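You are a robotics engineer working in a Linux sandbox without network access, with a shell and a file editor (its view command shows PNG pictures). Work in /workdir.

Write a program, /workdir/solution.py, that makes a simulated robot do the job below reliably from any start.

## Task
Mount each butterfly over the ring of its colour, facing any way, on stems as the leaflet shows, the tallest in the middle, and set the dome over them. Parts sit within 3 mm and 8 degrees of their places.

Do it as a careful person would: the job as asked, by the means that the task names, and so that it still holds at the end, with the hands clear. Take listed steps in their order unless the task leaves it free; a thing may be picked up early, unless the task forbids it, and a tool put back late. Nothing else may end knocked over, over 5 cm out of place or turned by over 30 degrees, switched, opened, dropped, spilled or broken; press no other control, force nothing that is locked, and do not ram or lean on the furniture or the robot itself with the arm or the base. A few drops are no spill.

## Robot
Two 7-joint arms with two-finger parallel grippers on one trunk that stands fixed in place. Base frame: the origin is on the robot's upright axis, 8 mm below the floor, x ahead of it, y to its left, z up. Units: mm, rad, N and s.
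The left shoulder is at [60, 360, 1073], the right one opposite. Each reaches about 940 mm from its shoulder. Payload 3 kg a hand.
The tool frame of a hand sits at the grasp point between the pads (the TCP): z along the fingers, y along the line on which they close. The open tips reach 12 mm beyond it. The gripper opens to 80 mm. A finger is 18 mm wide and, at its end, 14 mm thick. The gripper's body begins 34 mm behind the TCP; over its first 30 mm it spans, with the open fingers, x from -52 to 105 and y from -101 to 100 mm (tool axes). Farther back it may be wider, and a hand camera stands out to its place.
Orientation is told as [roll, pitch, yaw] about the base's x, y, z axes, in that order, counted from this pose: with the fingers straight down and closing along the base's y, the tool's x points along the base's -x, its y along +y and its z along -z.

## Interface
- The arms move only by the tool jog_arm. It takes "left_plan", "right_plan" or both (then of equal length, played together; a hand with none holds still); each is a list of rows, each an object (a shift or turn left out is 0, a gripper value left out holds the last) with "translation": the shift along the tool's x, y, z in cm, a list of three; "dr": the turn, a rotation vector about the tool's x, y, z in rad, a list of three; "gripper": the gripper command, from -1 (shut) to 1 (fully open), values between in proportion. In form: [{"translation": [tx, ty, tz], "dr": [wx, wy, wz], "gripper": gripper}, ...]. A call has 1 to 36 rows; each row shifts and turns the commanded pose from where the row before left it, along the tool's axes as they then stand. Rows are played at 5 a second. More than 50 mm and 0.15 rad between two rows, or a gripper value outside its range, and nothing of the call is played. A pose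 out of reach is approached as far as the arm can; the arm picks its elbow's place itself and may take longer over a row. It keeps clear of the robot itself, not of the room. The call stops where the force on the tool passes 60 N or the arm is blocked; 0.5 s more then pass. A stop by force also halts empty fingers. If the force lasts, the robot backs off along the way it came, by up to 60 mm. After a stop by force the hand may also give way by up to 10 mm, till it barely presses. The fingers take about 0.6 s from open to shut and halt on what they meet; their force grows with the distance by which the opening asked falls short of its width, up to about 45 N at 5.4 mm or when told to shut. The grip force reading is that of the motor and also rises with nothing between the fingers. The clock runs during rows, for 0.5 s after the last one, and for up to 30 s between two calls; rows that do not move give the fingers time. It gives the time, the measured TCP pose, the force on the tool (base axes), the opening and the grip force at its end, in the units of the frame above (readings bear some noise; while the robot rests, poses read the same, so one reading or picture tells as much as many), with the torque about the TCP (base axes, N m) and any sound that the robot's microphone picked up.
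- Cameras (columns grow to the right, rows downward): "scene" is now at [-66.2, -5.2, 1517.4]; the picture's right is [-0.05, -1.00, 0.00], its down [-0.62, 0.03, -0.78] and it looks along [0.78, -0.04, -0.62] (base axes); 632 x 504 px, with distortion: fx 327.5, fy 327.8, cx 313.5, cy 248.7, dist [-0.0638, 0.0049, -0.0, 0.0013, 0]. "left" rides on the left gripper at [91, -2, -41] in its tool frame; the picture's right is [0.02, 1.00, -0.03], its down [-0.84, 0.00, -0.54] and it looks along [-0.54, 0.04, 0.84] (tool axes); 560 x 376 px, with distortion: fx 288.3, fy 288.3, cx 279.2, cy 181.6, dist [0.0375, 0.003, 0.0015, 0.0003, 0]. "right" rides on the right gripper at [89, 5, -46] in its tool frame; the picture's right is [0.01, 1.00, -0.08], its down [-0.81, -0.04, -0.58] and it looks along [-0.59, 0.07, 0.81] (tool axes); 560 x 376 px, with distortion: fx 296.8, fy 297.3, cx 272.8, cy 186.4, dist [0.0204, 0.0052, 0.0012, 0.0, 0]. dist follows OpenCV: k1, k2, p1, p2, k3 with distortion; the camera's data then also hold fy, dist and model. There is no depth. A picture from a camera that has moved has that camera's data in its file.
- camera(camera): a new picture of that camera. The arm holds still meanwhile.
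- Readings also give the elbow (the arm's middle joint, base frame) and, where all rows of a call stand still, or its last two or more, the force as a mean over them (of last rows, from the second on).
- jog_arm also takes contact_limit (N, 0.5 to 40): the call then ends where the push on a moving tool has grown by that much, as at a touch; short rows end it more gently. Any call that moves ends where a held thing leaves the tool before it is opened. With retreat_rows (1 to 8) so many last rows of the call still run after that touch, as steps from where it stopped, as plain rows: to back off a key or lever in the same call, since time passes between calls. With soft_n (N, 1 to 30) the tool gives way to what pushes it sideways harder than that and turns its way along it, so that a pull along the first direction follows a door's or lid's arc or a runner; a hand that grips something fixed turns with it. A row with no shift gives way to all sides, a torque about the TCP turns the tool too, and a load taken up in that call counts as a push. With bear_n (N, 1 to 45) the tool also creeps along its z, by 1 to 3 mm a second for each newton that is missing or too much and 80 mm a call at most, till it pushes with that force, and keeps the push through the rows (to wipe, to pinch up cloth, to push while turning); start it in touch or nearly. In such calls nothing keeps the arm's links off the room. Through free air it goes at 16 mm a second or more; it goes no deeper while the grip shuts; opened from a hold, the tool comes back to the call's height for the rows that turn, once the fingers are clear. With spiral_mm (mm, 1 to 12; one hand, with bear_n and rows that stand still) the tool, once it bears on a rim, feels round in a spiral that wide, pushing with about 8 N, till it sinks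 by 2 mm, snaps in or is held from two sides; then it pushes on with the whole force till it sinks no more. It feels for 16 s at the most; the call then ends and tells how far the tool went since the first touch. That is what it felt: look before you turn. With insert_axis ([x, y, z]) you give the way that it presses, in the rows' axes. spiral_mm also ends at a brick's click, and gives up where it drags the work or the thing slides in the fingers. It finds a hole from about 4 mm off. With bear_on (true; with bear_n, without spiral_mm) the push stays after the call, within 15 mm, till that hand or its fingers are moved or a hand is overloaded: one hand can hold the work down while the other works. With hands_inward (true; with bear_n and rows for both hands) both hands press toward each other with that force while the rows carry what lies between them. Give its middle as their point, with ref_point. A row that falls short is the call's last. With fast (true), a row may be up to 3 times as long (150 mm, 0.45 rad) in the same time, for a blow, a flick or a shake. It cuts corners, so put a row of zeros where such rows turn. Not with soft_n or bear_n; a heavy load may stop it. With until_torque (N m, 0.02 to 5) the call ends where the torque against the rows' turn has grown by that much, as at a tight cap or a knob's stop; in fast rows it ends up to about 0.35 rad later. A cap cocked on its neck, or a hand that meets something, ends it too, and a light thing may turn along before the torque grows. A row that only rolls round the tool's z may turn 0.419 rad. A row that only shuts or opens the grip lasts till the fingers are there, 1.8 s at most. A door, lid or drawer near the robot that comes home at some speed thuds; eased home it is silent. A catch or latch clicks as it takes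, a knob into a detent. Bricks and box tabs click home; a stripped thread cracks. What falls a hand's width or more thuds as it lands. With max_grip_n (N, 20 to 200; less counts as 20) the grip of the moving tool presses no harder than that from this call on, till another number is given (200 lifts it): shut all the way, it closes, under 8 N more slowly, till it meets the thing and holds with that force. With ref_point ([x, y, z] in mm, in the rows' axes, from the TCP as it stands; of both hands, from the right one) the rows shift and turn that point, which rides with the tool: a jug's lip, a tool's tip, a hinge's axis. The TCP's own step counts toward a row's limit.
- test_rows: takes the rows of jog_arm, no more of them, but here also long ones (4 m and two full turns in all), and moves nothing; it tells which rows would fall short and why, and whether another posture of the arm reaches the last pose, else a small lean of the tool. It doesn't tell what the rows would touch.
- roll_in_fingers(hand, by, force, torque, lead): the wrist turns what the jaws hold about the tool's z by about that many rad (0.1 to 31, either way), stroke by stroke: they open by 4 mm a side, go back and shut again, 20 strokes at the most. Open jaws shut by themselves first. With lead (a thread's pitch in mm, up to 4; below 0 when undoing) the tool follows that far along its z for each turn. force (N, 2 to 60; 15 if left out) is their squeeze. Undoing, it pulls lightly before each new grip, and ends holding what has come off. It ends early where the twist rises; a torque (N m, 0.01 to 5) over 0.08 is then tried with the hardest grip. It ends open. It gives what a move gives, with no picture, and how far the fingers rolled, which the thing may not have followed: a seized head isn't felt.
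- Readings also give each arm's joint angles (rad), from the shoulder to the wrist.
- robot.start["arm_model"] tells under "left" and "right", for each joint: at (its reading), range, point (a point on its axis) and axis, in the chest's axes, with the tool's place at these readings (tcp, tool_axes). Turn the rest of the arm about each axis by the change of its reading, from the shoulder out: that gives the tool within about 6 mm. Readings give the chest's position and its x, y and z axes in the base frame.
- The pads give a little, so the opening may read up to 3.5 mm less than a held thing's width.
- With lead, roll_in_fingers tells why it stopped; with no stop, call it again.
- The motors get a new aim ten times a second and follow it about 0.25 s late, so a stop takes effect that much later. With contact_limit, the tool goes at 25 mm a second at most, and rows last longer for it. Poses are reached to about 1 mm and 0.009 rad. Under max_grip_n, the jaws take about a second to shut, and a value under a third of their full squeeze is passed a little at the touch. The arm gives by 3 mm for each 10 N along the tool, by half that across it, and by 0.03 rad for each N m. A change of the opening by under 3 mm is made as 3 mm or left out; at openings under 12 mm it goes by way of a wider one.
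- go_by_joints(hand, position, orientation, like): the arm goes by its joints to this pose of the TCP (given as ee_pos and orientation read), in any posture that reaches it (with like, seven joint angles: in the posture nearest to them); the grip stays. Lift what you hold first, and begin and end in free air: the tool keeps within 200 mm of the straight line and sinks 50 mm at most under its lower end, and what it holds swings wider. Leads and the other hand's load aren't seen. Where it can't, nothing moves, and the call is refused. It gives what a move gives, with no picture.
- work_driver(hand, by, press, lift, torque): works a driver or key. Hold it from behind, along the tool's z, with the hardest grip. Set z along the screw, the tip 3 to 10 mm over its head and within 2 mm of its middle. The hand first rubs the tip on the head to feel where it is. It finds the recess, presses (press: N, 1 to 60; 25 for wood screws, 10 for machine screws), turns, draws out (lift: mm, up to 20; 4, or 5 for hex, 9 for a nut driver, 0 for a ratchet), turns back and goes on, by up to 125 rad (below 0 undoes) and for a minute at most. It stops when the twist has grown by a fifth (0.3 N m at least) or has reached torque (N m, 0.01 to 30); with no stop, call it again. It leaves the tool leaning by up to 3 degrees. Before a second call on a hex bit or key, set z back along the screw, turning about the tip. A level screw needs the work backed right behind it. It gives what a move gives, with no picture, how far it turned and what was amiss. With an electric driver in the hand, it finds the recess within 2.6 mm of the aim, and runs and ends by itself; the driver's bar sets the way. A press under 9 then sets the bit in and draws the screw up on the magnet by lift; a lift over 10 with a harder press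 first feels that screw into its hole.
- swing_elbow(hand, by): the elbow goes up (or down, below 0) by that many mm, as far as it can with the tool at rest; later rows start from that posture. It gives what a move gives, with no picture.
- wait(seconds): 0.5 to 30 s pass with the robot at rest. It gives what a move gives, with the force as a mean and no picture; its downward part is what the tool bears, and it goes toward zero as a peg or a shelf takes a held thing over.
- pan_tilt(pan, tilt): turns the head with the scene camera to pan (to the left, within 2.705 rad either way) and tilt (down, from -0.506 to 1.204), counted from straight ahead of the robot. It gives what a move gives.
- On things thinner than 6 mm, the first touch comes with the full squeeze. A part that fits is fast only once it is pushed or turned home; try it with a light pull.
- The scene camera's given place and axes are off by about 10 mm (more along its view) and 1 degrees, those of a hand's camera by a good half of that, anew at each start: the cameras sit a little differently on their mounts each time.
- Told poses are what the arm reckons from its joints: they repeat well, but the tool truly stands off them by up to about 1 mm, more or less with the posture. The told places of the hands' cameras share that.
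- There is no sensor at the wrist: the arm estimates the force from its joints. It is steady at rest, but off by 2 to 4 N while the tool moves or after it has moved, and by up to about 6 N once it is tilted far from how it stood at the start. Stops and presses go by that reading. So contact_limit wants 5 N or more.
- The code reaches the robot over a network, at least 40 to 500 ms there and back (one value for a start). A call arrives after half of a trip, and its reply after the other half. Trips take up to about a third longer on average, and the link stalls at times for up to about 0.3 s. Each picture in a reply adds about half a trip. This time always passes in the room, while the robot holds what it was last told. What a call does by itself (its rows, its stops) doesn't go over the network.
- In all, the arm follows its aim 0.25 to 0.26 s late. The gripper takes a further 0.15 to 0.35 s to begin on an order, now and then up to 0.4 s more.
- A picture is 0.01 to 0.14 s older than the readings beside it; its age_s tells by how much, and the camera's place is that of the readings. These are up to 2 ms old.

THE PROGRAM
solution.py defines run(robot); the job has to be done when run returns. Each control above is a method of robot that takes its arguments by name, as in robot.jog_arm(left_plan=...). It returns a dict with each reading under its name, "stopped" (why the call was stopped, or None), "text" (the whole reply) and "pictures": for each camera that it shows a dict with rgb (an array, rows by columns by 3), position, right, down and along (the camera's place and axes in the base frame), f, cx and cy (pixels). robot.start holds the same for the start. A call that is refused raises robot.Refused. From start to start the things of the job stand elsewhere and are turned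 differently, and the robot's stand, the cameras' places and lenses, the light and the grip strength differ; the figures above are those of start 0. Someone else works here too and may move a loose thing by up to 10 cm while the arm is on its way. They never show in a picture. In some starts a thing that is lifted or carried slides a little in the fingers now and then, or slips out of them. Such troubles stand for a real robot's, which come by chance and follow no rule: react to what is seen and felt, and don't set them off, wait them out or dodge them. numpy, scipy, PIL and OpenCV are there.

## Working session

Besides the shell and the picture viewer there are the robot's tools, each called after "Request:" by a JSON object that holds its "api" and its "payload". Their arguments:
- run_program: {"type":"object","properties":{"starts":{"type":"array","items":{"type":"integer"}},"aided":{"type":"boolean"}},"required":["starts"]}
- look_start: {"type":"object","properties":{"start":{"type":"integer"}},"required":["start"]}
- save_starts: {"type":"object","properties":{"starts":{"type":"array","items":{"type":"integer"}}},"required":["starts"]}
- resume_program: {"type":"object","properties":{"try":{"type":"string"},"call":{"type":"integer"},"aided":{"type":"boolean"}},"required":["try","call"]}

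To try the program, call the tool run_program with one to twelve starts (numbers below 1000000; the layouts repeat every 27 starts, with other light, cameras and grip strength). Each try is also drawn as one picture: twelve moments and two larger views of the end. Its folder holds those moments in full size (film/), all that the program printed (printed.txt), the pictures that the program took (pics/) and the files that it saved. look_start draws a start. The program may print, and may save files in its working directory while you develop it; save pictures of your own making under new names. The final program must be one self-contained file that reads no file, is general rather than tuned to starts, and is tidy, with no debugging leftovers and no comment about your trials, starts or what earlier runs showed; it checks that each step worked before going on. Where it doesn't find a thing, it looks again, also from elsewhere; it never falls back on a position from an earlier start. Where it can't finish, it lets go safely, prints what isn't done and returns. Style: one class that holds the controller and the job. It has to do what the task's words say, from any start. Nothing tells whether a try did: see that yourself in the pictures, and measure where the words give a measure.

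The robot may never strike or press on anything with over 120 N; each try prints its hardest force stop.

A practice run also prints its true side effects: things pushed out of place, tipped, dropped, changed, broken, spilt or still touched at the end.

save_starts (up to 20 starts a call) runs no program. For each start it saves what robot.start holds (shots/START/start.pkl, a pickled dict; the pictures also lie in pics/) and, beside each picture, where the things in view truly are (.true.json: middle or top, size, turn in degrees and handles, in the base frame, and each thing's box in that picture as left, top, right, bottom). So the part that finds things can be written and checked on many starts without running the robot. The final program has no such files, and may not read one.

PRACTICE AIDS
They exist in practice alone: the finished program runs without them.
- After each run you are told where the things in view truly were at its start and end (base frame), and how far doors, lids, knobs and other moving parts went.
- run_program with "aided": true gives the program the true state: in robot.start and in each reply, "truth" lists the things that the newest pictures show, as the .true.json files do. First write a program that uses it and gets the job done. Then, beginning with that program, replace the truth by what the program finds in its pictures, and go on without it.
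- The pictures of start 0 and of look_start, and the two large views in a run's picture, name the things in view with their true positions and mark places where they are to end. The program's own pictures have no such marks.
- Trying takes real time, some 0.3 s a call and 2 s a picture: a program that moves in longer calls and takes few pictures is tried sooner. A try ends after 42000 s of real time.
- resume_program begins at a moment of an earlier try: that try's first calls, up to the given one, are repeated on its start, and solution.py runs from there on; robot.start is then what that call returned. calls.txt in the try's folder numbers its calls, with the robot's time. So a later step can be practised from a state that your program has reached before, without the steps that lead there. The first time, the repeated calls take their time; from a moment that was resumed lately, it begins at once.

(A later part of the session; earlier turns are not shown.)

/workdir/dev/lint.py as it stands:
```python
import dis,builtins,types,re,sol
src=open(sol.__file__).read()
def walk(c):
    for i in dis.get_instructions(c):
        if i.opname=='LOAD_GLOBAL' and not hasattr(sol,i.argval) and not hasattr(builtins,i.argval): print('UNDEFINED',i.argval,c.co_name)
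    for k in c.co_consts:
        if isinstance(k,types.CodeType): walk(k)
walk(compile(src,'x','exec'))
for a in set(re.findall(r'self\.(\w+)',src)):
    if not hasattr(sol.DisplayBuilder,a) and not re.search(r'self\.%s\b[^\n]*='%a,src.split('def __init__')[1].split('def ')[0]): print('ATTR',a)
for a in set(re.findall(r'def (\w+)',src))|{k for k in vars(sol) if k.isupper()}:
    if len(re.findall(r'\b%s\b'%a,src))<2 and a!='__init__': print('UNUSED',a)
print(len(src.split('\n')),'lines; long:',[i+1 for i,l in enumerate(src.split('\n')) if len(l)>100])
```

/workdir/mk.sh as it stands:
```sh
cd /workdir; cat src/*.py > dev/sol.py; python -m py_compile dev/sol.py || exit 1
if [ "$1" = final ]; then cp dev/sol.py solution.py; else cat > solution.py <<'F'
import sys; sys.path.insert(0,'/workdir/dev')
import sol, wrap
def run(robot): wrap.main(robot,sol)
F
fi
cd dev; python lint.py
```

```bash
cd /workdir; cat src/f_move.py; cat /tmp/q.py; cat dev/wrap.py | head -80
```

```text
    # ---- Moving -------------------------------------------------------------------------------

    def tool(self, hand):
        turn = Rotation.from_euler("xyz", self.reading[hand + "_orientation"]).as_rotvec()
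        return frame(self.reading[hand + "_ee_pos"], turn) @ DOWNWARD

    def coordinates(self, hand, tool):
        """A tool's position, lean and yaw, the yaw counted within the wrist's range."""
        axis = np.cross(tool[:3, 2], UP)
        lean = unit(axis) * np.arctan2(norm(axis), -tool[2, 2])
        level = frame(turn=-lean) @ tool @ DOWNWARD
        away = tool[:3, 3] - self.shoulders[hand]
        middle = np.arctan2(away[1], away[0]) + (np.pi / 4 if hand == "right" else -np.pi / 4)
        yaw = middle + (yaw_of(level) - middle + np.pi) % (2 * np.pi) - np.pi
        return np.array([*tool[:3, 3], *lean, yaw])

    def between(self, hand, start, end, stride=45):
        """Tool poses from after one up to another, no more than a row's length apart."""
        first, last = self.coordinates(hand, start), self.coordinates(hand, end)
        change = last - first
        count = 1 + int(max(norm(change[:3]) / stride, (norm(change[3:6]) + abs(change[6])) / 0.14))
        return [frame(at[:3], at[3:6]) @ frame(turn=at[6] * UP) @ DOWNWARD
                for at in np.linspace(first, last, count + 1)[1:]]

    def play(self, hand, poses, opening=None, rest=0, **options):
        """Lead the tool through these poses; tell whether it got there without a stop."""
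        steps = [inv(before) @ after for before, after in zip([self.tool(hand), *poses], poses)]
        rows = [{"translation": (step[:3, 3] / 10).tolist(),
                 "dr": Rotation.from_matrix(step[:3, :3]).as_rotvec().tolist()}
                for step in steps + [np.eye(4)] * rest]
        if opening is not None:
            rows[0]["gripper"] = float(np.clip(opening / 40 - 1, -1, 1))
        for first in range(0, len(rows), 36):
            self.reading = self.robot.jog_arm(**{hand + "_plan": rows[first:first + 36]}, **options)
            if self.reading["stopped"]:
                return False
        return True

    def go(self, hand, *tools, stride=45, **options):
        """Move by way of these poses, through free air."""
        poses = [pose for start, end in zip([self.tool(hand), *tools], tools)
                 for pose in self.between(hand, start, end, stride)]
        arrived = self.play(hand, poses, **options)
        self.check_hold()
        if not arrived:
            raise RuntimeError(f"the {hand} arm was stopped: {self.reading['stopped']}")

    def descend(self, hand, goal, stride, force):
        """Come straight down to a pose, from close above it, but stop at a touch."""
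        tool = self.tool(hand)
        above = raised(goal, tool[2, 3] - goal[2, 3])
        self.play(hand, self.between(hand, tool, above) + self.between(hand, above, goal, stride),
                  contact_limit=force)
        self.check_hold()

    def check_hold(self):
        if self.held and (self.reading[self.held.hand + "_width"] < 2
                          or "left the tool" in str(self.reading["stopped"])):
            part, self.held = self.held.part, None
            self.forget(part)
            raise RuntimeError(f"the {part.kind} part left the fingers")

    def overhead(self, hand, tool, height):
        """The pose at a height over a tool pose, drawn in as far as the arm's reach asks."""
        tool = raised(tool, max(height - tool[2, 3], 0))
        inward = unit((self.shoulders[hand] - tool[:3, 3]) * (1, 1, 0))
        return frame(inward * max(-1.1 * self.posture(hand, tool)[0], 0)) @ tool

    def is_free(self, hand, tool, margin, opening=None):
        """Whether the hand, with what it holds or if opened wider, keeps this margin at a pose."""
        load = self.held.part if self.held else None
        obstacles, width = self.obstacles(load), max(opening or 0, self.reading[hand + "_width"])
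        gap = self.clearance(hand, tool, width, obstacles)
        if load:
            balls = self.balls(SimpleNamespace(kind=load.kind, pose=tool @ self.held.pose))
            gaps = cdist(balls[:, :3], obstacles[:, :3]) - balls[:, 3:] - obstacles[:, 3]
            gap = gaps.min(initial=gap)
        return gap > margin

    def travel(self, hand, goal, opening=None):
        """Go up, across at the lowest safe height, and down to a pose; open only once up."""
        start = self.tool(hand)
        hanging = norm(self.held.pose[:3, 3]) + TENON if self.held else 15
        safe = self.plinth.pose[2, 3] + (150 if "dome" in self.missing() else 70) + hanging
        lowest = max(safe, min(start[2, 3], goal[2, 3]))
        for height in lowest + np.arange(0, 260, 20):
            corners = [self.overhead(hand, pose, height) for pose in (start, goal)]
            if all(self.is_free(hand, pose, 15, opening)
                   for pose in self.between(hand, *corners, 20)):
                break
        if opening and opening > self.reading[hand + "_width"] + 3 and start[2, 3] < height:
            self.go(hand, corners[0])
        self.go(hand, *corners, goal, opening=opening, rest=1)

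    def work_with(self, hand):
        """Give the work to an empty hand, with its elbow up; the other goes out of the way."""
        if self.working not in (None, hand):
            self.travel(self.working, frame(PARKED[self.working]) @ DOWNWARD)
        fresh, self.working = hand != self.working, hand
        if hand and (fresh or abs(self.reading[hand + "_joint angles"][2]) > 1.3):
            if not fresh:
                self.travel(hand, frame(READY[hand]) @ DOWNWARD)
            with suppress(self.robot.Refused):
                self.reading = self.robot.go_by_joints(hand=hand, position=list(READY[hand]),
                                                       orientation=[0, 0, 0], like=list(ELBOW_UP))

    def look(self, hand, target, heading, dip, distance, lowest=160):
        """A picture of a place from about the given direction; None if the arm can't get there."""
        lens, tries = self.lenses[hand], []
        for veer, sink, back, squint in product(around(1.2, 0.2), np.arange(0, 0.7, 0.15),
                                                (0, 0.15, 0.3, 0.5), (0, 0.2)):
            aim = frame(target, (heading + veer) * UP) @ frame(turn=(0, dip - sink, 0))
            eye = transform(aim, (-distance * (1 + back), 0, 0))
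            tilt = dip - sink - squint - np.arcsin(lens[2, 2])
            tool = (frame(eye, (heading + veer) * UP) @ frame(turn=(0, tilt, 0)) @ DOWNWARD
                    @ frame(-lens[:3, 3]))
            if min(tool[2, 3], eye[2]) > self.plinth.pose[2, 3] + lowest:
                tries.append((abs(veer) + 2 * sink + 2 * back + 2 * squint, tool))
        for _, tool in sorted(tries, key=lambda pair: pair[0]):
            if np.isfinite(self.effort(hand, tool)) and self.is_free(hand, tool, 20, 80):
                self.work_with(hand)
                self.travel(hand, tool, opening=80)
                return self.photograph(hand)
        return None

import wrap,sys,numpy as np
run=sys.argv[1]; a,b=int(sys.argv[2]),int(sys.argv[3]); L=wrap.calls(run); key=sys.argv[4] if len(sys.argv)>4 else 'short'
for n in range(a,b+1):
    name,k,r=L[n]
    if isinstance(r,str): print(n,name,r); continue
    if name=='camera':
        print(n,name,k,[(np.round(t['centre']).tolist(),t.get('tilt')) for t in r.get('truth') or [] if key in t['name'] and 'centre' in t]); continue
    h='left' if 'left_plan' in k or k.get('hand')=='left' else 'right'
    rows=k.get(h+'_plan',[])
    print(n,name,h,len(rows),rows[0].get('gripper') if rows else '',{x:y for x,y in k.items() if 'plan' not in x},round(r['clock'],1),r[h+'_ee_pos'],r[h+'_orientation'],'w',r[h+'_width'],r[h+'_finger_force'],r[h+'_wrist_force'],str(r['stopped'])[:60],r.get('sound'),[(np.round(t['centre']).tolist(),t.get('tilt')) for t in r.get('truth') or [] if key in t['name'] and 'centre' in t] if len(sys.argv)>5 else '')
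"development wrapper: logs calls and traces the controller"
import pickle,time,functools,numpy as np,traceback,sys,os
from scipy.spatial.transform import Rotation as Rot
np.set_printoptions(suppress=True,precision=1,linewidth=190)
class Log:
    def __init__(s,r):
        s._r=r; s.start=r.start; s.Refused=r.Refused; s.f=open('calls.pkl','wb'); pickle.dump(dict(r.start),s.f); s.n=0
    def __getattr__(s,name):
        def call(**k):
            try: rep=getattr(s._r,name)(**k)
            except s.Refused as e:
                pickle.dump((name,k,str(e)),s.f); s.f.flush(); raise
            s.n+=1; s.last=rep; pickle.dump((name,k,dict(rep)),s.f); s.f.flush(); return rep
        return call
class End(BaseException): pass
def calls(run):
    f=open(f'/workdir/runs/{run}/calls.pkl','rb'); L=[]
    try:
        while 1: L.append(pickle.load(f))
    except (EOFError,pickle.UnpicklingError): return L
class Replay:
    class Refused(Exception): pass
    def __init__(s,run,stop=1e9): s.L=calls(run); s.start=s.L[0]; s.n=0; s.stop=stop
    def __getattr__(s,name):
        def call(**k):
            if s.n+1>=len(s.L) or s.n>=s.stop or s.L[s.n+1][0]!=name: raise End(s.n)
            s.n+=1; s.last=s.L[s.n][2]; return s.last
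        return call
def six(T): return np.r_[T[:3,3],np.degrees(Rot.from_matrix(T[:3,:3]).as_rotvec())]
def trace(B,out):
    inv=np.linalg.inv; B.allviews=[]; depth=[0]
    def say(*a): print(f"[{B.robot.n} {B.reading['clock']:.0f}]",*a,file=out,flush=True)
    B.say=say
    def hook(name,pre=None,post=None,quiet=False):
        if not hasattr(B,name): return
        f=getattr(B,name)
        def g(*a,**k):
            c=pre(*a,**k) if pre else None
            depth[0]+=quiet
            try: r=f(*a,**k)
            except Exception as e:
                if not hasattr(e,'said'): e.said=1; say('!!',name,repr(e))
                raise
            finally: depth[0]-=quiet
            if post: post(r,c,*a,**k)
            return r
        setattr(B,name,g)
    def ph(r,c,cam):
        r.n=B.robot.n; B.allviews.append(r); del B.allviews[:-16]
        T=getattr(B.robot,'last',{}).get('truth') or []
        if isinstance(T,dict): T=T.get('things',[])
        r.truth=B.truth=T=[t for t in T if "centre" in t]
        if B.held and T:
            k=B.held.part.kind; mid={'short':6.7,'medium':18.2,'tall':29.7,'butterfly':11.7,'dome':72}[k]*B.scale; P=B.tool(cam)@B.held.pose; p=P[:3,3]+mid*P[:3,2]
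            C=[t for t in T if k in t['name'] and 'plinth' not in t['name']]
            if C: t=min(C,key=lambda t:np.linalg.norm(t['centre']-p)); say('  TRUE-est (tool axes)',(t['centre']-p)@B.tool(cam)[:3,:3],'tilt',t.get('tilt'))
    hook('photograph',post=ph)
    hook('fit',lambda t,*a,**k:t.pose,lambda r,c,t,v,*a,**k:depth[0] or say('  fit',t.kind,f'{r:.2f}',[int(B.outline(t,w).count) for w in v],'d',(t.pose-c)[:3,3],six(inv(c)@t.pose)[3:]))
    hook('slide',lambda t,*a,**k:t.pose,lambda r,c,t,*a,**k:depth[0] or t.kind=='plinth' or say('  slide',t.kind,f'{r:.0f}',(t.pose-c)[:3,3]))
    hook('choose',quiet=True)
    hook('detect',lambda *a,**k:len(B.parts),lambda r,c,kinds,v,*a,**k:say('detect',len(kinds),kinds[0],len(v),a,' '.join(f"{p.kind[0]}{B.in_kit(p.pose[:3,3]).round().astype(int).tolist()}{'L' if p.pose[2,2]<.9 else ''}:{B.likeness([p],B.views_of(p.pose[:3,3],v))[0]:.0f}" for p in B.parts[c:])),True)
    hook('survey',post=lambda r,c:say('survey',[j.name for j in B.steps[0]],B.plinth.pose[:3,3],round(B.scale,3),'missing',B.missing(),''.join(p.colour[0] for p in B.parts if p.colour)))
    ln=lambda t:round(np.degrees(np.arctan2(t[2,0],-t[2,2])))
    hook('take',lambda p,m:say('TAKE',p.kind,p.colour or '',m.hand,'' if m.job else 'RELAY',f'cost {m.cost:.1f}',[(ln(t),round(np.degrees(B.coordinates(m.hand,t)[6]))) for t in (m.pick,m.motion@m.pick)],B.in_kit(p.pose[:3,3])),lambda r,c,p,m:say('  held w',B.reading[m.hand+'_width']))
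    hook('measure_held',lambda *a,**k:B.held.pose,lambda r,c,*a,**k:say('  inhand',(B.held.pose-c)[:3,3],six(inv(c)@B.held.pose)[3:],B.reading[B.held.hand+'_width']))
    hook('lower',post=lambda r,c,g,*a,**k:say(f'  lower',(B.carried()-g)[:3,3],B.reading[B.held.hand+'_wrist_force']))
    hook('mount',post=lambda r,c,g,j:say('  DONE',j.name))
    hook('forget',lambda p:say('  FORGET',p.kind,B.in_kit(p.pose[:3,3])))
    hook('next_move',lambda j,*a:time.time(),lambda r,c,j,*a:time.time()-c>15 and say('planned',round(time.time()-c)))
    def pl(r,c,h,poses,*a,**k):
        e=six(inv(poses[-1])@B.tool(h)) if len(poses) else np.zeros(6)
        if 'contact_limit' in k and B.held and not r: return
        if not r or np.linalg.norm(e[:3])>5 or np.linalg.norm(e[3:])>2: say('  play',h,e,str(B.reading['stopped'])[:75],B.reading[h+'_width'],B.reading[h+'_wrist_force'],*([] if 'contact_limit' in k else [np.array(B.reading[h+'_joint angles'])]))
    hook('play',post=pl)
    for n in ('close_in','go','recover','advance','set_down'): hook(n)
def main(robot,sol):
    t=time.time(); out=open('trace.txt','w'); B=sol.DisplayBuilder(Log(robot)); trace(B,out)
    try: B.run()
    except Exception: traceback.print_exc(file=out); print(traceback.format_exc()[-600:])
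    print('real',round(time.time()-t),'calls',B.robot.n); out.close()
```

```bash
cd /workdir; sh mk.sh; cp dev/sol.py dev/sol035.py; sed -i 's/import sol, wrap/import sol035 as sol, wrap/' solution.py; cat solution.py
```

```text
1632 lines; long: []
import sys; sys.path.insert(0,'/workdir/dev')
import sol035 as sol, wrap
def run(robot): wrap.main(robot,sol)
```

Request:
{"api": "run_program", "payload": {"starts": [230,239,243,245,248,257], "aided": true}}

```text
start 230: the program ran to its end; ended at 2820 s after 731 calls; force stops 0; side effects: none; picture: runs/035_start230/film.png
truly, at the start (base frame, mm): tall brass stem middle [809.0, -267.0, 874.0], turned -104.0 degrees; enamel butterfly middle [737.0, -250.0, 849.0], turned -94.0 degrees; medium brass stem middle [753.0, -394.0, 860.0], turned -167.0 degrees; enamel butterfly middle [694.0, -118.0, 849.0], turned -112.0 degrees; short brass stem middle [827.0, -111.0, 849.0], turned -3.0 degrees; enamel butterfly middle [718.0, -327.0, 849.0], turned -118.0 degrees; medium brass stem middle [819.0, -226.0, 862.0], turned -134.0 degrees; enamel butterfly middle [656.0, -271.0, 849.0], turned -97.0 degrees; short brass stem middle [759.0, -440.0, 837.0], turned -86.0 degrees; enamel butterfly middle [756.0, -174.0, 849.0], turned -92.0 degrees; medium brass stem middle [798.0, -308.0, 862.0], turned -72.0 degrees; enamel butterfly middle [675.0, -194.0, 849.0], turned -110.0 degrees; short brass stem middle [843.0, -325.0, 837.0], turned -71.0 degrees; enamel butterfly middle [637.0, -347.0, 849.0], turned -100.0 degrees; display dome middle [865.0, 294.0, 902.0], turned -18.0 degrees; butterfly plinth middle [797.0, 9.0, 842.0], turned -104.0 degrees
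truly, at the end (base frame, mm): tall brass stem middle [797.0, 10.0, 881.0], turned -84.0 degrees; enamel butterfly middle [797.0, 9.0, 926.0], turned 40.0 degrees; medium brass stem middle [776.0, -290.0, 836.0], turned -29.0 degrees; enamel butterfly middle [785.0, -39.0, 903.0], turned -120.0 degrees; short brass stem middle [833.0, -25.0, 858.0], turned 26.0 degrees; enamel butterfly middle [834.0, -25.0, 880.0], turned -110.0 degrees; medium brass stem middle [845.0, 23.0, 870.0], turned -53.0 degrees; enamel butterfly middle [845.0, 23.0, 903.0], turned -160.0 degrees; short brass stem middle [810.0, 58.0, 858.0], turned -26.0 degrees; enamel butterfly middle [810.0, 58.0, 880.0], turned -130.0 degrees; medium brass stem middle [785.0, -39.0, 870.0], turned -81.0 degrees; enamel butterfly middle [675.0, -194.0, 849.0], turned -110.0 degrees; short brass stem middle [749.0, -4.0, 858.0], turned -106.0 degrees; enamel butterfly middle [749.0, -3.0, 880.0], turned -50.0 degrees; display dome middle [865.0, 294.0, 902.0], turned -18.0 degrees
truly, parts that move: curling wand switch turns from 0 (shut) to 50 (open) degrees: -0 at the start, -0 to -0 on the way, -0 at the end; roller drawer slides from 0 (shut) to 240 (open) mm: 43.9 at the start, 43.9 to 43.9 on the way, 43.9 at the end; wide middle drawer slides from 0 (shut) to 240 (open) mm: 0 at the start, 0 to 0 on the way, 0 at the end; hair dryer switch turns from 0 (shut) to 50 (open) degrees: -0 at the start, -0 to -0 on the way, -0 at the end
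Trouble: the medium part left the fingers
Trouble: the medium stem of the purple ring can't be reached
Trouble: the fingers can't get down to the medium part
Trouble: the medium stem of the purple ring can't be reached
Trouble: the medium stem of the purple ring can't be reached
Trouble: the fingers can't get down to the medium part
Trouble: the medium stem of the purple ring can't be reached
Trouble: the medium stem of the purple ring can't be reached
Trouble: the medium stem of the purple ring can't be reached
Trouble: the medium stem of the purple ring can't be reached
Trouble: the medium stem of the purple ring can't be reached
Trouble: the medium stem of the purple ring can't be reached
Trouble: the medium stem of the purple ring can't be reached
Trouble: the medium stem of the purple ring can't be reached
Trouble: the medium stem of the purple ring can't be reached
Trouble: the medium stem of the purple ring can't be reached
Trouble: the medium stem of the purple ring can't be reached
Trouble: the medium stem of the purple ring can't be reached
Trouble: the medium stem of the purple ring can't be reached
Trouble: the medium stem of the purple ring can't be reached
Trouble: the medium stem of the purple ring can't be reached
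Not done: medium stem of the purple ring, purple butterfly, dome
real 5136 calls 731

start 239: the program ran to its end; ended at 3516 s after 1043 calls; force stops 0; side effects: none; picture: runs/035_start239/film.png
truly, at the start (base frame, mm): tall brass stem middle [815.0, -279.0, 866.0], turned 54.0 degrees; enamel butterfly middle [764.0, -153.0, 843.0], turned -87.0 degrees; medium brass stem middle [782.0, -353.0, 853.0], turned 92.0 degrees; enamel butterfly middle [739.0, -302.0, 843.0], turned -114.0 degrees; short brass stem middle [717.0, 157.0, 842.0], turned 64.0 degrees; enamel butterfly middle [662.0, -327.0, 843.0], turned -96.0 degrees; medium brass stem middle [829.0, -198.0, 855.0], turned -120.0 degrees; enamel butterfly middle [752.0, -227.0, 843.0], turned -90.0 degrees; short brass stem middle [949.0, -237.0, 819.0], turned -77.0 degrees; enamel butterfly middle [701.0, -103.0, 843.0], turned -109.0 degrees; medium brass stem middle [798.0, -248.0, 853.0], turned 53.0 degrees; enamel butterfly middle [675.0, -252.0, 843.0], turned -94.0 degrees; short brass stem middle [643.0, -128.0, 831.0], turned -35.0 degrees; enamel butterfly middle [688.0, -178.0, 843.0], turned -105.0 degrees; display dome middle [915.0, 314.0, 890.0], turned -23.0 degrees
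truly, at the end (base frame, mm): tall brass stem middle [791.0, 27.0, 874.0], turned 75.0 degrees; enamel butterfly middle [791.0, 27.0, 917.0], turned -130.0 degrees; medium brass stem middle [782.0, -20.0, 863.0], turned 112.0 degrees; enamel butterfly middle [782.0, -19.0, 895.0], turned -120.0 degrees; short brass stem middle [745.0, 11.0, 852.0], turned 134.0 degrees; enamel butterfly middle [661.0, -327.0, 843.0], turned -96.0 degrees; medium brass stem middle [835.0, 44.0, 863.0], turned -50.0 degrees; enamel butterfly middle [834.0, 44.0, 895.0], turned 10.0 degrees; short brass stem middle [949.0, -237.0, 819.0], turned -77.0 degrees; enamel butterfly middle [799.0, 74.0, 873.0], turned -100.0 degrees; medium brass stem middle [753.0, 58.0, 863.0], turned 103.0 degrees; enamel butterfly middle [753.0, 58.0, 895.0], turned -151.0 degrees; enamel butterfly middle [745.0, 11.0, 873.0], turned -160.0 degrees; display dome middle [914.0, 314.0, 890.0], turned -23.0 degrees
truly, parts that move: curling wand switch turns from 0 (shut) to 50 (open) degrees: -0 at the start, -0 to -0 on the way, -0 at the end; roller drawer slides from 0 (shut) to 240 (open) mm: 0 at the start, 0 to 0 on the way, 0 at the end; wide middle drawer slides from 0 (shut) to 240 (open) mm: 0 at the start, 0 to 0 on the way, 0 at the end; hair dryer switch turns from 0 (shut) to 50 (open) degrees: -0 at the start, -0 to -0 on the way, -0 at the end
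Trouble: the short stem of the yellow ring can't be reached
Trouble: the short stem of the yellow ring can't be reached
Trouble: the short stem of the yellow ring can't be reached
Trouble: the short stem of the yellow ring isn't found
Trouble: the short stem of the yellow ring can't be reached
Trouble: the short stem of the yellow ring can't be reached
Trouble: the short stem of the yellow ring isn't found
Trouble: the short stem of the yellow ring can't be reached
Trouble: the short stem of the yellow ring isn't found
Trouble: the short stem of the yellow ring isn't found
Trouble: the short stem of the yellow ring isn't found
Trouble: the short stem of the yellow ring isn't found
Trouble: the short stem of the yellow ring isn't found
Trouble: the short stem of the yellow ring can't be reached
Trouble: the short stem of the yellow ring can't be reached
Trouble: the short stem of the yellow ring isn't found
Trouble: the short stem of the yellow ring isn't found
Trouble: the short stem of the yellow ring can't be reached
Trouble: the short stem of the yellow ring isn't found
Trouble: the short stem of the yellow ring can't be reached
Trouble: the short stem of the yellow ring isn't found
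Not done: short stem of the yellow ring, yellow butterfly, dome
real 5994 calls 1043

start 243: the program ran to its end; ended at 659 s after 309 calls; force stops 0; side effects: none; picture: runs/035_start243/film.png
truly, at the start (base frame, mm): tall brass stem middle [842.0, -231.0, 882.0], turned 95.0 degrees; enamel butterfly middle [770.0, -218.0, 859.0], turned -91.0 degrees; medium brass stem middle [808.0, -377.0, 869.0], turned 175.0 degrees; enamel butterfly middle [692.0, -242.0, 859.0], turned -94.0 degrees; short brass stem middle [672.0, -72.0, 847.0], turned 117.0 degrees; enamel butterfly middle [721.0, -90.0, 859.0], turned -105.0 degrees; medium brass stem middle [850.0, -190.0, 871.0], turned -5.0 degrees; enamel butterfly middle [755.0, -294.0, 859.0], turned -111.0 degrees; short brass stem middle [868.0, -367.0, 847.0], turned -119.0 degrees; enamel butterfly middle [785.0, -142.0, 859.0], turned -89.0 degrees; medium brass stem middle [785.0, -99.0, 869.0], turned -72.0 degrees; enamel butterfly middle [706.0, -165.0, 859.0], turned -107.0 degrees; short brass stem middle [834.0, -271.0, 860.0], turned -80.0 degrees; enamel butterfly middle [677.0, -318.0, 859.0], turned -97.0 degrees; display dome middle [832.0, 374.0, 907.0], turned 22.0 degrees; butterfly plinth middle [816.0, 41.0, 851.0], turned -101.0 degrees
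truly, at the end (base frame, mm): tall brass stem middle [816.0, 41.0, 890.0], turned 95.0 degrees; enamel butterfly middle [816.0, 42.0, 934.0], turned -140.0 degrees; medium brass stem middle [806.0, -7.0, 879.0], turned -145.0 degrees; enamel butterfly middle [807.0, -7.0, 911.0], turned -130.0 degrees; short brass stem middle [826.0, 89.0, 867.0], turned 37.0 degrees; enamel butterfly middle [854.0, 8.0, 889.0], turned -20.0 degrees; medium brass stem middle [779.0, 73.0, 879.0], turned 76.0 degrees; enamel butterfly middle [864.0, 57.0, 911.0], turned -160.0 degrees; short brass stem middle [854.0, 8.0, 867.0], turned 40.0 degrees; enamel butterfly middle [826.0, 88.0, 889.0], turned 89.0 degrees; medium brass stem middle [863.0, 57.0, 879.0], turned -42.0 degrees; enamel butterfly middle [779.0, 74.0, 911.0], turned -151.0 degrees; short brass stem middle [770.0, 25.0, 867.0], turned -70.0 degrees; enamel butterfly middle [770.0, 24.0, 889.0], turned -160.0 degrees; display dome middle [816.0, 42.0, 923.0], turned -17.0 degrees
truly, parts that move: curling wand switch turns from 0 (shut) to 50 (open) degrees: -0 at the start, -0 to -0 on the way, -0 at the end; roller drawer slides from 0 (shut) to 240 (open) mm: 0 at the start, 0 to 0 on the way, 0 at the end; wide middle drawer slides from 0 (shut) to 240 (open) mm: 37.7 at the start, 37.7 to 37.7 on the way, 37.7 at the end
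The display is complete.
real 893 calls 309

start 245: the program ran to its end; ended at 718 s after 347 calls; force stops 0; side effects: none; picture: runs/035_start245/film.png
truly, at the start (base frame, mm): tall brass stem middle [807.0, -211.0, 871.0], turned -104.0 degrees; enamel butterfly middle [653.0, -214.0, 846.0], turned -97.0 degrees; medium brass stem middle [762.0, -357.0, 857.0], turned 32.0 degrees; enamel butterfly middle [692.0, -61.0, 846.0], turned -112.0 degrees; enamel butterfly middle [673.0, -138.0, 846.0], turned -113.0 degrees; medium brass stem middle [817.0, -170.0, 859.0], turned -179.0 degrees; enamel butterfly middle [634.0, -290.0, 846.0], turned -100.0 degrees; enamel butterfly middle [735.0, -194.0, 846.0], turned -95.0 degrees; medium brass stem middle [796.0, -252.0, 859.0], turned 164.0 degrees; enamel butterfly middle [715.0, -270.0, 846.0], turned -119.0 degrees; short brass stem middle [810.0, -361.0, 834.0], turned 103.0 degrees; enamel butterfly middle [754.0, -118.0, 846.0], turned -91.0 degrees; display dome middle [794.0, 281.0, 899.0], turned -4.0 degrees; rose face cloth middle [638.0, -581.0, 818.0], its own corners [[713.0, -740.0, 818.0], [795.0, -516.0, 818.0], [569.0, -430.0, 818.0], [487.0, -654.0, 818.0]], 100% lying open
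truly, at the end (base frame, mm): tall brass stem middle [795.0, 66.0, 878.0], turned -94.0 degrees; enamel butterfly middle [795.0, 67.0, 923.0], turned -30.0 degrees; medium brass stem middle [784.0, 18.0, 867.0], turned 48.0 degrees; enamel butterfly middle [783.0, 18.0, 900.0], turned -129.0 degrees; short brass stem middle [808.0, 115.0, 855.0], turned 91.0 degrees; enamel butterfly middle [832.0, 31.0, 877.0], turned -10.0 degrees; medium brass stem middle [844.0, 79.0, 867.0], turned -159.0 degrees; enamel butterfly middle [844.0, 79.0, 900.0], turned 160.0 degrees; short brass stem middle [832.0, 31.0, 855.0], turned -158.0 degrees; enamel butterfly middle [808.0, 116.0, 877.0], turned 80.0 degrees; medium brass stem middle [760.0, 101.0, 867.0], turned 164.0 degrees; enamel butterfly middle [760.0, 102.0, 900.0], turned -150.0 degrees; enamel butterfly middle [748.0, 53.0, 877.0], turned -161.0 degrees; display dome middle [796.0, 67.0, 912.0], turned -14.0 degrees
truly, parts that move: wide middle drawer slides from 0 (shut) to 240 (open) mm: 0 at the start, 0 to 0 on the way, 0 at the end; hair dryer switch turns from 0 (shut) to 50 (open) degrees: -0 at the start, -0 to -0 on the way, -0 at the end; curling wand switch turns from 0 (shut) to 50 (open) degrees: -0 at the start, -0 to -0 on the way, -0 at the end; roller drawer slides from 0 (shut) to 240 (open) mm: 0 at the start, 0 to 0 on the way, 0 at the end; clip drawer slides from 0 (shut) to 240 (open) mm: 43.5 at the start, 43.5 to 43.5 on the way, 43.5 at the end
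Trouble: the butterfly part left the fingers
The display is complete.
real 1040 calls 347

start 248: the program ran to its end; ended at 518 s after 295 calls; force stops 0; side effects: none; picture: runs/035_start248/film.png
truly, at the start (base frame, mm): tall brass stem middle [823.0, -185.0, 871.0], turned -75.0 degrees; enamel butterfly middle [742.0, -213.0, 847.0], turned -92.0 degrees; medium brass stem middle [771.0, -347.0, 857.0], turned -82.0 degrees; enamel butterfly middle [662.0, -236.0, 847.0], turned -95.0 degrees; short brass stem middle [852.0, -191.0, 846.0], turned 113.0 degrees; enamel butterfly middle [646.0, -313.0, 847.0], turned -98.0 degrees; medium brass stem middle [815.0, -226.0, 859.0], turned -41.0 degrees; enamel butterfly middle [758.0, -136.0, 847.0], turned -89.0 degrees; short brass stem middle [758.0, -402.0, 834.0], turned -50.0 degrees; enamel butterfly middle [678.0, -159.0, 847.0], turned -108.0 degrees; medium brass stem middle [806.0, -268.0, 859.0], turned 123.0 degrees; enamel butterfly middle [726.0, -290.0, 847.0], turned -117.0 degrees; short brass stem middle [845.0, -274.0, 834.0], turned -123.0 degrees; enamel butterfly middle [693.0, -82.0, 847.0], turned -110.0 degrees; display dome middle [881.0, 344.0, 899.0], turned 24.0 degrees; butterfly plinth middle [791.0, 50.0, 839.0], turned -102.0 degrees
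truly, at the end (base frame, mm): tall brass stem middle [791.0, 50.0, 878.0], turned -54.0 degrees; enamel butterfly middle [791.0, 50.0, 923.0], turned -121.0 degrees; medium brass stem middle [781.0, 1.0, 867.0], turned -51.0 degrees; enamel butterfly middle [781.0, 2.0, 900.0], turned -140.0 degrees; enamel butterfly middle [829.0, 16.0, 877.0], turned 170.0 degrees; medium brass stem middle [754.0, 82.0, 867.0], turned -71.0 degrees; enamel butterfly middle [838.0, 65.0, 900.0], turned 20.0 degrees; enamel butterfly middle [802.0, 98.0, 877.0], turned -99.0 degrees; medium brass stem middle [839.0, 65.0, 867.0], turned 114.0 degrees; enamel butterfly middle [754.0, 83.0, 900.0], turned 180.0 degrees; short brass stem middle [829.0, 17.0, 855.0], turned -103.0 degrees; enamel butterfly middle [745.0, 34.0, 877.0], turned 21.0 degrees; display dome middle [790.0, 50.0, 913.0], turned 4.0 degrees
truly, parts that move: curling wand switch turns from 0 (shut) to 50 (open) degrees: -0 at the start, -0 to -0 on the way, -0 at the end; wide middle drawer slides from 0 (shut) to 240 (open) mm: 0 at the start, 0 to 0 on the way, 0 at the end; roller drawer slides from 0 (shut) to 240 (open) mm: 0 at the start, 0 to 0 on the way, 0 at the end
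The display is complete.
real 707 calls 295

start 257: the program ran to its end; ended at 454 s after 263 calls; force stops 0; side effects: none; picture: runs/035_start257/film.png
truly, at the start (base frame, mm): tall brass stem middle [809.0, -267.0, 874.0], turned -104.0 degrees; enamel butterfly middle [737.0, -250.0, 849.0], turned -94.0 degrees; medium brass stem middle [754.0, -394.0, 860.0], turned -167.0 degrees; enamel butterfly middle [694.0, -118.0, 849.0], turned -112.0 degrees; short brass stem middle [828.0, -111.0, 849.0], turned -3.0 degrees; enamel butterfly middle [718.0, -326.0, 849.0], turned -118.0 degrees; medium brass stem middle [819.0, -226.0, 862.0], turned -134.0 degrees; enamel butterfly middle [656.0, -270.0, 849.0], turned -97.0 degrees; short brass stem middle [759.0, -440.0, 837.0], turned -86.0 degrees; enamel butterfly middle [756.0, -174.0, 849.0], turned -92.0 degrees; medium brass stem middle [798.0, -308.0, 862.0], turned -72.0 degrees; enamel butterfly middle [675.0, -194.0, 849.0], turned -110.0 degrees; short brass stem middle [843.0, -325.0, 837.0], turned -71.0 degrees; enamel butterfly middle [637.0, -346.0, 849.0], turned -100.0 degrees; display dome middle [865.0, 295.0, 902.0], turned -18.0 degrees; butterfly plinth middle [797.0, 10.0, 842.0], turned -104.0 degrees
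truly, at the end (base frame, mm): tall brass stem middle [797.0, 10.0, 881.0], turned -85.0 degrees; enamel butterfly middle [797.0, 10.0, 926.0], turned -141.0 degrees; medium brass stem middle [784.0, -38.0, 870.0], turned -147.0 degrees; enamel butterfly middle [784.0, -38.0, 903.0], turned -132.0 degrees; short brass stem middle [832.0, -24.0, 858.0], turned 27.0 degrees; enamel butterfly middle [832.0, -24.0, 880.0], turned -111.0 degrees; medium brass stem middle [761.0, 45.0, 870.0], turned -45.0 degrees; enamel butterfly middle [845.0, 23.0, 903.0], turned -161.0 degrees; short brass stem middle [809.0, 58.0, 858.0], turned -61.0 degrees; enamel butterfly middle [809.0, 58.0, 880.0], turned -130.0 degrees; medium brass stem middle [845.0, 23.0, 870.0], turned -72.0 degrees; enamel butterfly middle [760.0, 45.0, 903.0], turned -160.0 degrees; short brass stem middle [748.0, -4.0, 858.0], turned -90.0 degrees; enamel butterfly middle [748.0, -4.0, 880.0], turned -161.0 degrees; display dome middle [796.0, 10.0, 915.0], turned -47.0 degrees
truly, parts that move: curling wand switch turns from 0 (shut) to 50 (open) degrees: -0 at the start, -0 to -0 on the way, -0 at the end; roller drawer slides from 0 (shut) to 240 (open) mm: 43.9 at the start, 43.9 to 43.9 on the way, 43.9 at the end; hair dryer switch turns from 0 (shut) to 50 (open) degrees: -0 at the start, -0 to -0 on the way, -0 at the end; wide middle drawer slides from 0 (shut) to 240 (open) mm: 0 at the start, 0 to 0 on the way, 0 at the end
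The display is complete.
real 647 calls 263
```

```bash
cd /workdir/runs; for s in 230 239 243 245 248 257; do echo == $s; grep -n -A1 -E "TAKE short" 035_start$s/trace.txt | grep TAKE; grep -E "held w" 035_start$s/trace.txt | awk '{printf "%s ", $NF}'; echo; done
```

```text
== 230
86:[149 514] TAKE short  right  cost 3.0 [(40, 100), (40, 160)] [  70.5 -444.   -21.4]
97:[164 545] TAKE short  right  cost 0.2 [(-5, 0), (-5, -30)] [ 126.2 -311.3  -21.3]
108:[179 574] TAKE short  right  cost 4.3 [(-20, 40), (-20, 70)] [  58.8 -109.2   -9.7]
10.8 10.8 11.2 10.8 31.9 31.9 10.2 10.5 3.4 31.9 31.9 31.9 45.6 31.9 31.9 31.9 31.9 
== 239
53:[96 214] TAKE short  left  cost 1.2 [(-15, -40), (-15, -90)] [-122.8 -184.4  -20.9]
64:[113 251] TAKE short  left  cost 0.8 [(-15, -50), (-15, 20)] [-97.4 119.   -9.7]
10.4 10.4 10.6 10.6 10.1 10.1 30.8 30.8 30.8 30.8 30.8 30.8 
== 243
52:[92 197] TAKE short  left  cost 1.8 [(-20, -10), (-20, -90)] [-120.7 -140.5  -21.7]
63:[109 237] TAKE short  right  cost 0.7 [(-15, 10), (-15, 20)] [  78.2 -306.7   -7.8]
74:[126 272] TAKE short  right RELAY cost 12.1 [(-10, 0), (-10, 70)] [ 130.9 -396.2  -21.4]
79:[138 307] TAKE short  right  cost 7.8 [(-40, -20), (-40, 70)] [ -70.1 -100.    -9.7]
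10.9 10.9 11.2 10.9 10.6 10.2 10.6 3.3 31.4 31.7 31.4 31.4 31.4 31.4 31.4 31.4 31.4 23.8 
== 245
62:[107 209] TAKE short  right  cost 0.7 [(-15, 0), (-15, 20)] [ 117.4 -409.5  -21.4]
73:[124 247] TAKE short  left  cost 4.2 [(20, -220), (20, 80)] [  33.3 -131.3   -9.7]
84:[142 293] TAKE short  right  cost 6.2 [(-25, 100), (-25, 60)] [  47.5 -175.    -9.7]
11.0 11.6 11.0 11.3 11.3 10.7 10.7 3.2 32.2 31.9 31.9 32.2 31.9 32.2 31.9 31.9 31.9 31.9 24.4 
== 248
52:[88 162] TAKE short  right  cost 0.4 [(-15, -10), (-15, 20)] [ 107.9 -223.    -9.7]
63:[103 186] TAKE short  right  cost 5.1 [(-25, 40), (-25, 60)] [ 116.3 -305.2  -21.2]
74:[118 209] TAKE short  right RELAY cost 5.2 [(0, 0), (0, 20)] [  57.9 -448.1  -21.4]
79:[130 234] TAKE short  left  cost 1.2 [(-15, -60), (-15, -100)] [  -9.1 -130.3   -9.7]
11.0 11.4 11.2 11.4 10.6 3.6 10.3 10.6 31.9 32.1 32.1 31.7 31.9 31.7 31.9 31.9 24.5 
== 257
52:[88 175] TAKE short  right  cost 0.5 [(-15, 40), (-15, 20)] [ 124.9 -312.8  -21.2]
63:[103 200] TAKE short  right  cost 4.3 [(-20, 40), (-20, 70)] [  59.  -109.3   -9.7]
74:[118 222] TAKE short  right  cost 6.0 [(-20, 30), (-20, 50)] [  71.7 -444.9  -21.2]
11.2 11.2 11.4 11.2 10.4 3.6 3.4 32.0 31.7 32.0 31.7 31.7 31.7 32.0 24.7 
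```

```bash
cd /workdir/runs; grep -v -E "fit|slide|TRUE|inhand" 035_start230/trace.txt | head -90 | cut -c1-220
```

```text
[16 31] detect 1 butterfly 6 () b[-69, -148, -14]:128 b[4, -186, -13]:128 b[4, -264, -13]:85 b[-69, -303, -13]:80 b[-69, -225, -14]:78 b[4, -342, -14]:64
[28 58] detect 1 butterfly 11 () b[-69, -383, -14]:178
[28 58] detect 1 dome 11 (28,) d[-3, 292, -22]:284
[28 58] detect 3 short 11 (28,) t[78, -265, -8]:235 m[56, -401, -10]:181 m[78, -223, -8]:164 s[59, -109, -10]:162 m[78, -307, -8]:163 s[71, -444, -21]:128 s[125, -312, -21]:110
[28 58] survey ['medium stem of the green ring', 'medium stem of the red ring', 'medium stem of the purple ring', 'tall stem of the blue ring'] [796.8   9.7 852.7] 1.004 missing [] rwbgpyo
[28 58] TAKE medium  right  cost 1.4 [(-30, -50), (-30, 30)] [  78.3 -222.6   -7.8]
[34 90]   held w 10.8
[39 101]   lower [0.2 0.1 0.5] [1.7, -0.1, -0.3]
[43 106]   DONE medium stem of the green ring
[43 106] TAKE medium  right  cost 0.1 [(-5, 0), (-5, 20)] [  55.8 -400.8   -9.7]
[49 115]   held w 10.8
[50 117]   play right [  81.7 -177.8  -26.9    1.4    0.    11.2] stopped in row 7 (right hand): the held thing left the tool; the commanded  0.0 [1.1, -1.5, -0.9] [-0.   0.6  0.2  1.5 -0.2  0.9  0.1]
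[50 117]   FORGET medium [  55.8 -400.    -9.7]
[50 117] !! go RuntimeError('the medium part left the fingers')
[58 132]   FORGET butterfly [   4.7 -265.6  -14.1]
[58 132] detect 1 butterfly 4 (60,) b[5, -266, -14]:185
[58 132] detect 1 medium 4 (60,) m[48, -311, -16]L:164
[58 132] TAKE medium  right  cost 0.2 [(-10, 30), (-10, 20)] [  78.1 -306.6   -7.8]
[64 172]   held w 11.2
[69 182]   lower [ 0.3 -0.1  0.2] [1.3, 0.3, 0.0]
[73 188]   DONE medium stem of the red ring
[73 188] TAKE tall  right  cost 0.3 [(-15, 10), (-15, 30)] [  78.3 -264.7   -7.8]
[79 196]   held w 10.8
[84 205]   lower [0.1 0.7 0.4] [3.3, -0.4, -0.2]
[88 210]   DONE tall stem of the blue ring
[88 210] TAKE butterfly yellow right RELAY cost 1.2 [(0, 62), (0, 60)] [   4.7 -343.9  -14.1]
[94 243]   held w 31.9
[97 250]   lower [ 0.7 -0.   3.7] [1.1, -0.5, -0.1]
[101 256] TAKE butterfly blue right RELAY cost 1.3 [(0, -70), (0, 10)] [   4.7 -266.   -14. ]
[107 291]   held w 31.9
[110 299]   lower [ 0.4 -0.2  9.9] [1.1, -1.4, -0.5]
[114 305]   FORGET medium [  47.9 -310.8  -16. ]
[123 350] detect 1 medium 4 (60,) m[47, -311, -16]L:139
[123 350] !! advance RuntimeError("the medium stem of the purple ring can't be reached")
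[127 388] TAKE medium  right RELAY cost 10.1 [(40, 61), (40, 261)] [  47.4 -311.2  -15.9]
[132 427]   play right [ 4.5  1.3 -6.1  0.   0.1 -0.3] stopped in row 8 (right hand): the force on the tool changed by as much as  13.9 [1.0, -0.2, 0.0]
[132 427] !! take RuntimeError("the fingers can't get down to the medium part")
[137 435] planned 20
[137 435] planned 22
[137 435] planned 23
[137 435]   FORGET medium [  47.9 -311.3  -15.9]
[145 480] detect 1 medium 4 (60,) m[48, -311, -16]L:170
[145 480] !! advance RuntimeError("the medium stem of the purple ring can't be reached")
[149 514] TAKE short  right  cost 3.0 [(40, 100), (40, 160)] [  70.5 -444.   -21.4]
[155 530]   held w 10.2
[160 541]   lower [ 0.  -0.3  0.4] [1.8, -0.7, 0.3]
[164 545]   DONE short stem of the white ring
[164 545] TAKE short  right  cost 0.2 [(-5, 0), (-5, -30)] [ 126.2 -311.3  -21.3]
[170 560]   held w 10.5
[175 570]   lower [ 0.6  0.3 -0.6] [1.6, 0.0, 0.5]
[179 574]   DONE short stem of the orange ring
[179 574] TAKE short  right  cost 4.3 [(-20, 40), (-20, 70)] [  58.8 -109.2   -9.7]
[185 585]   held w 3.4
[190 594]   lower [0.2 0.1 0.3] [2.2, 0.0, -0.5]
[194 598]   DONE short stem of the yellow ring
[194 598] TAKE butterfly white right  cost 4.4 [(-20, 88), (-20, 50)] [   4.7 -187.4  -14. ]
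[201 608]   held w 31.9
[206 617]   lower [0.6 0.7 6.1] [2.1, -0.2, -0.4]
[211 624]   lower [ 1.4 -0.   5.8] [0.6, 0.5, -0.7]
[214 629]   lower [ 1.  -0.1 14.3] [0.0, -0.6, -0.3]
[217 634]   lower [1.5 1.1 5.7] [0.7, 0.1, -0.1]
[221 638]   DONE white butterfly
[221 638] TAKE butterfly yellow right RELAY cost 7.3 [(10, 60), (10, 100)] [ -68.3 -100.1  -21.7]
[227 653]   held w 31.9
[230 661]   lower [0.2 0.6 1.2] [1.8, -0.6, -0.5]
[233 665] TAKE butterfly yellow right  cost 2.9 [(-20, 100), (-20, 70)] [  11.1 -138.9  -21.7]
[239 673]   held w 31.9
[244 682]   lower [0.7 0.  1.3] [0.9, 0.3, -0.2]
[248 687]   DONE yellow butterfly
[248 687] TAKE butterfly orange right RELAY cost 1.1 [(0, 18), (0, 119)] [ -68.9 -383.   -14. ]
[254 704]   held w 45.6
[257 713]   lower [-0.1  0.9  0.7] [1.4, 0.3, 0.2]
[260 718] TAKE butterfly orange right  cost 4.3 [(25, 180), (25, 130)] [  10.  -140.3  -21.7]
[266 727]   held w 31.9
[271 737]   lower [0.3 1.1 1.5] [1.4, -0.2, -0.6]
[275 741]   DONE orange butterfly
[275 741] TAKE butterfly red right  cost 1.8 [(-10, 68), (-10, 60)] [ -68.9 -148.1  -14.1]
[281 752]   held w 31.9
[286 760]   lower [ 0.4 -0.3  1.2] [0.3, -0.8, 0.2]
[290 764]   DONE red butterfly
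[290 764] TAKE butterfly green right  cost 4.4 [(-25, 83), (-25, 20)] [ -69.  -304.9  -14.1]
[296 774]   held w 31.9
[301 784]   lower [0.6 0.4 0.5] [2.0, 0.8, -0.6]
[305 789]   DONE green butterfly
[305 789] TAKE butterfly blue right  cost 1.6 [(-10, 10), (-10, 40)] [ -19.1 -381.1  -21.7]
[311 799]   held w 31.9
[316 808]   lower [ 0.1 -0.2  1.1] [1.2, 0.9, 0.4]
[320 813]   DONE blue butterfly
[320 813] planned 23
[320 813] planned 25
```

```bash
cd /workdir/runs; ls -d *start23 *start50 *start77 *start131 *start185 *start212 *start239 2>/dev/null; for r in 034_start212 035_start239; do echo == $r; grep -E "survey|detect 3|TAKE short|!!" $r/trace.txt | head -14| cut -c1-260; done; ls 034_start212
```

```text
010_start23
011_start23
015_start23
016_start23
017_start131
034_start212
035_start239
== 034_start212
[28 69] detect 3 short 11 (28,) t[78, -307, -8]:226 m[58, -389, -10]:221 m[55, -278, -10]:206 m[78, -223, -8]:159 s[-98, 119, -10]:167 s[-123, -184, -21]:111 s[176, -250, -28]L:133
[28 69] survey ['short stem of the yellow ring'] [790.4  27.2 846. ] 0.969 missing [] wbogpry
[28 69] TAKE short  right  cost 0.6 [(-20, 40), (-20, 20)] [-97.6 119.3  -9.7]
[103 233] TAKE short  left  cost 1.2 [(-15, -40), (-15, -90)] [-122.9 -184.5  -21.3]
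[120 271] TAKE short  right RELAY cost 16.9 [(-20, -9), (-20, -40)] [ 175.5 -250.2  -27.7]
[130 314] !! take RuntimeError("the fingers didn't close on the short part")
[161 399] TAKE short  left RELAY cost 1.3 [(-15, -9), (-15, -10)] [-76.7  -6.9  -1.2]
[165 436] !! close_in RuntimeError("the short part isn't where it was seen")
[174 453] TAKE short  left RELAY cost 2.2 [(42, -187), (-15, 0)] [-44.9 -18.5   6.3]
[179 498] !! close_in RuntimeError("the short part isn't where it was seen")
[188 521] TAKE short  left RELAY cost 6.1 [(63, -159), (-20, 0)] [-46.   64.9   4.8]
[193 566] !! close_in RuntimeError("the short part isn't where it was seen")
[203 590] TAKE short  left RELAY cost 4.6 [(45, -169), (-40, 0)] [-33.6  72.5   2.3]
[208 635] !! close_in RuntimeError("the short part isn't where it was seen")
== 035_start239
[28 60] detect 3 short 11 (28,) t[78, -307, -8]:203 m[58, -389, -10]:159 m[55, -278, -10]:159 m[78, -223, -8]:158 s[-97, 119, -10]:151 s[-123, -184, -21]:105
[28 60] survey ['medium stem of the green ring', 'medium stem of the red ring', 'medium stem of the purple ring', 'tall stem of the blue ring'] [790.5  27.  846.7] 0.969 missing ['short'] wbogpry
[96 214] TAKE short  left  cost 1.2 [(-15, -40), (-15, -90)] [-122.8 -184.4  -20.9]
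[113 251] TAKE short  left  cost 0.8 [(-15, -50), (-15, 20)] [-97.4 119.   -9.7]
[160 389] !! advance RuntimeError("the short stem of the yellow ring can't be reached")
[196 535] !! advance RuntimeError("the short stem of the yellow ring can't be reached")
[326 842] !! advance RuntimeError("the short stem of the yellow ring can't be reached")
[356 952] !! advance RuntimeError("the short stem of the yellow ring isn't found")
[416 1177] !! advance RuntimeError("the short stem of the yellow ring can't be reached")
[450 1314] !! advance RuntimeError("the short stem of the yellow ring can't be reached")
[480 1420] !! advance RuntimeError("the short stem of the yellow ring isn't found")
[542 1634] !! advance RuntimeError("the short stem of the yellow ring can't be reached")
[574 1755] !! advance RuntimeError("the short stem of the yellow ring isn't found")
[604 1869] !! advance RuntimeError("the short stem of the yellow ring isn't found")
calls.pkl
calls.txt
film
film.png
pics
printed.txt
solution.py
trace.txt
```

```bash
cd /workdir/dev; cat t63.py; cat stuck.py; cat t54.py; cat t36.py
```

```text
from sv import *
ln=lambda t:round(np.degrees(np.arctan2(t[2,0],-t[2,2])))
for s,B,V,T in surveys(sys.argv[1:]):
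    B.review(V); B.steps=B.list_steps(B.name_colours([B.on_kit(r+9.5*compass(16)) for r in RINGS],V,sorted(STEM_OF_RING))); o=[]; t0=time.time()
    def take(p,m):
        B.working=m.hand; p.pose=m.motion@p.pose
        if m.cost>5 or m.hold!=p.kind or B.margin<ROOMY: o.append(f"{m.hold[:3]}{'' if m.job else 'R'}{m.hand[0]}{m.cost:.0f}{'!' if B.margin<0 else '~' if B.margin<1 else ''}({ln(m.pick)},{ln(m.motion@m.pick)})")
    B.take=take; B.mount=B.set_down=B.inspect=lambda *a:None
    try:
        while B.open_jobs(): B.advance()
    except RuntimeError as e: o.append(str(e))
    print(s,int(s)%27,round(time.time()-t0),*o,flush=True)
"replay a run up to its first 'can't be reached' and save the state before that planning"
import sys,re,pickle,importlib,types,os,wrap
for run in sys.argv[1:]:
    T=open(f'/workdir/runs/{run}/trace.txt').read().split('\n'); i=[k for k,l in enumerate(T) if "can't be reached" in l][0]
    while 'planned' not in T[i] and 'TAKE' not in T[i] and not ('FORGET' in T[i] and ('planned' in T[i-1] or 'DONE' in T[i-1] or 'detect' in T[i-1])): i-=1
    n=int(T[i][1:].split()[0]); m=importlib.import_module('sol'+run[:3]); A=m.DisplayBuilder(wrap.Replay(run,n+60)); wrap.trace(A,open(os.devnull,'w')); f=A.next_move
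    def nm(jobs,margin):
        if A.robot.n>=n:
            st={k:v for k,v in A.__dict__.items() if k not in('robot','costs') and not isinstance(v,types.FunctionType)}
            st['steps']=[[types.SimpleNamespace(name=j.name,kind=j.kind,colour=j.colour,place=j.place,needs=getattr(j,'needs',[])) for j in s] for s in A.steps]
            pickle.dump((st,[j.name for j in jobs]),open(f'/tmp/stuck/{run}.pkl','wb')); raise wrap.End('saved')
        return f(jobs,margin)
    A.next_move=nm
    try: A.run()
    except wrap.End as e: print(run,n,e,flush=True)
from t53 import *
import t47
for pat in sys.argv[1:]:
  for n,B,J in stuck(pat):
    p=[p for p in B.loose_parts(*J) if p.pose[2,2]<.99][0]; print(n,p.kind,t47.solve(B,p,[j for j in J if B.suits(p,j)][0]),flush=True)
from off import *
run=sys.argv[1]; L=wrap.calls(run); P=np.array(eval(sys.argv[2]),float); a,b=int(sys.argv[3]),int(sys.argv[4]); ims=[]; half=int((sys.argv+[40])[5])
for n,c in enumerate(L):
    if a<=n<=b and c[0]=='camera':
        d=list(c[2]['pictures'].values())[0]; v=SimpleNamespace(pose=camera_pose(d),dist=d['dist'],focal=d['f'],centre=np.array([d['cx'],d['cy']])); q=project(v,P); r=norm(v.pose[:3,3]-P)
        t=[t for t in c[2].get('truth') or [] if 'centre' in t and norm(t['centre']-P)<8]
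        if 10<q[0]<550 and 10<q[1]<366:
            s=int(2*half*290/r); ims.append((r,n,cv2.resize(cv2.getRectSubPix(np.array(d['rgb']),(s,s),tuple(q.tolist())),(240,240),interpolation=cv2.INTER_CUBIC)[::-1,::-1],t))
ims.sort(key=lambda x:x[0]); ims=ims[:10]; print([(round(r),n) for r,n,_,_ in ims],[x[3] for x in ims if x[3]][:1]); save(tile([x[2] for x in ims],5))
```

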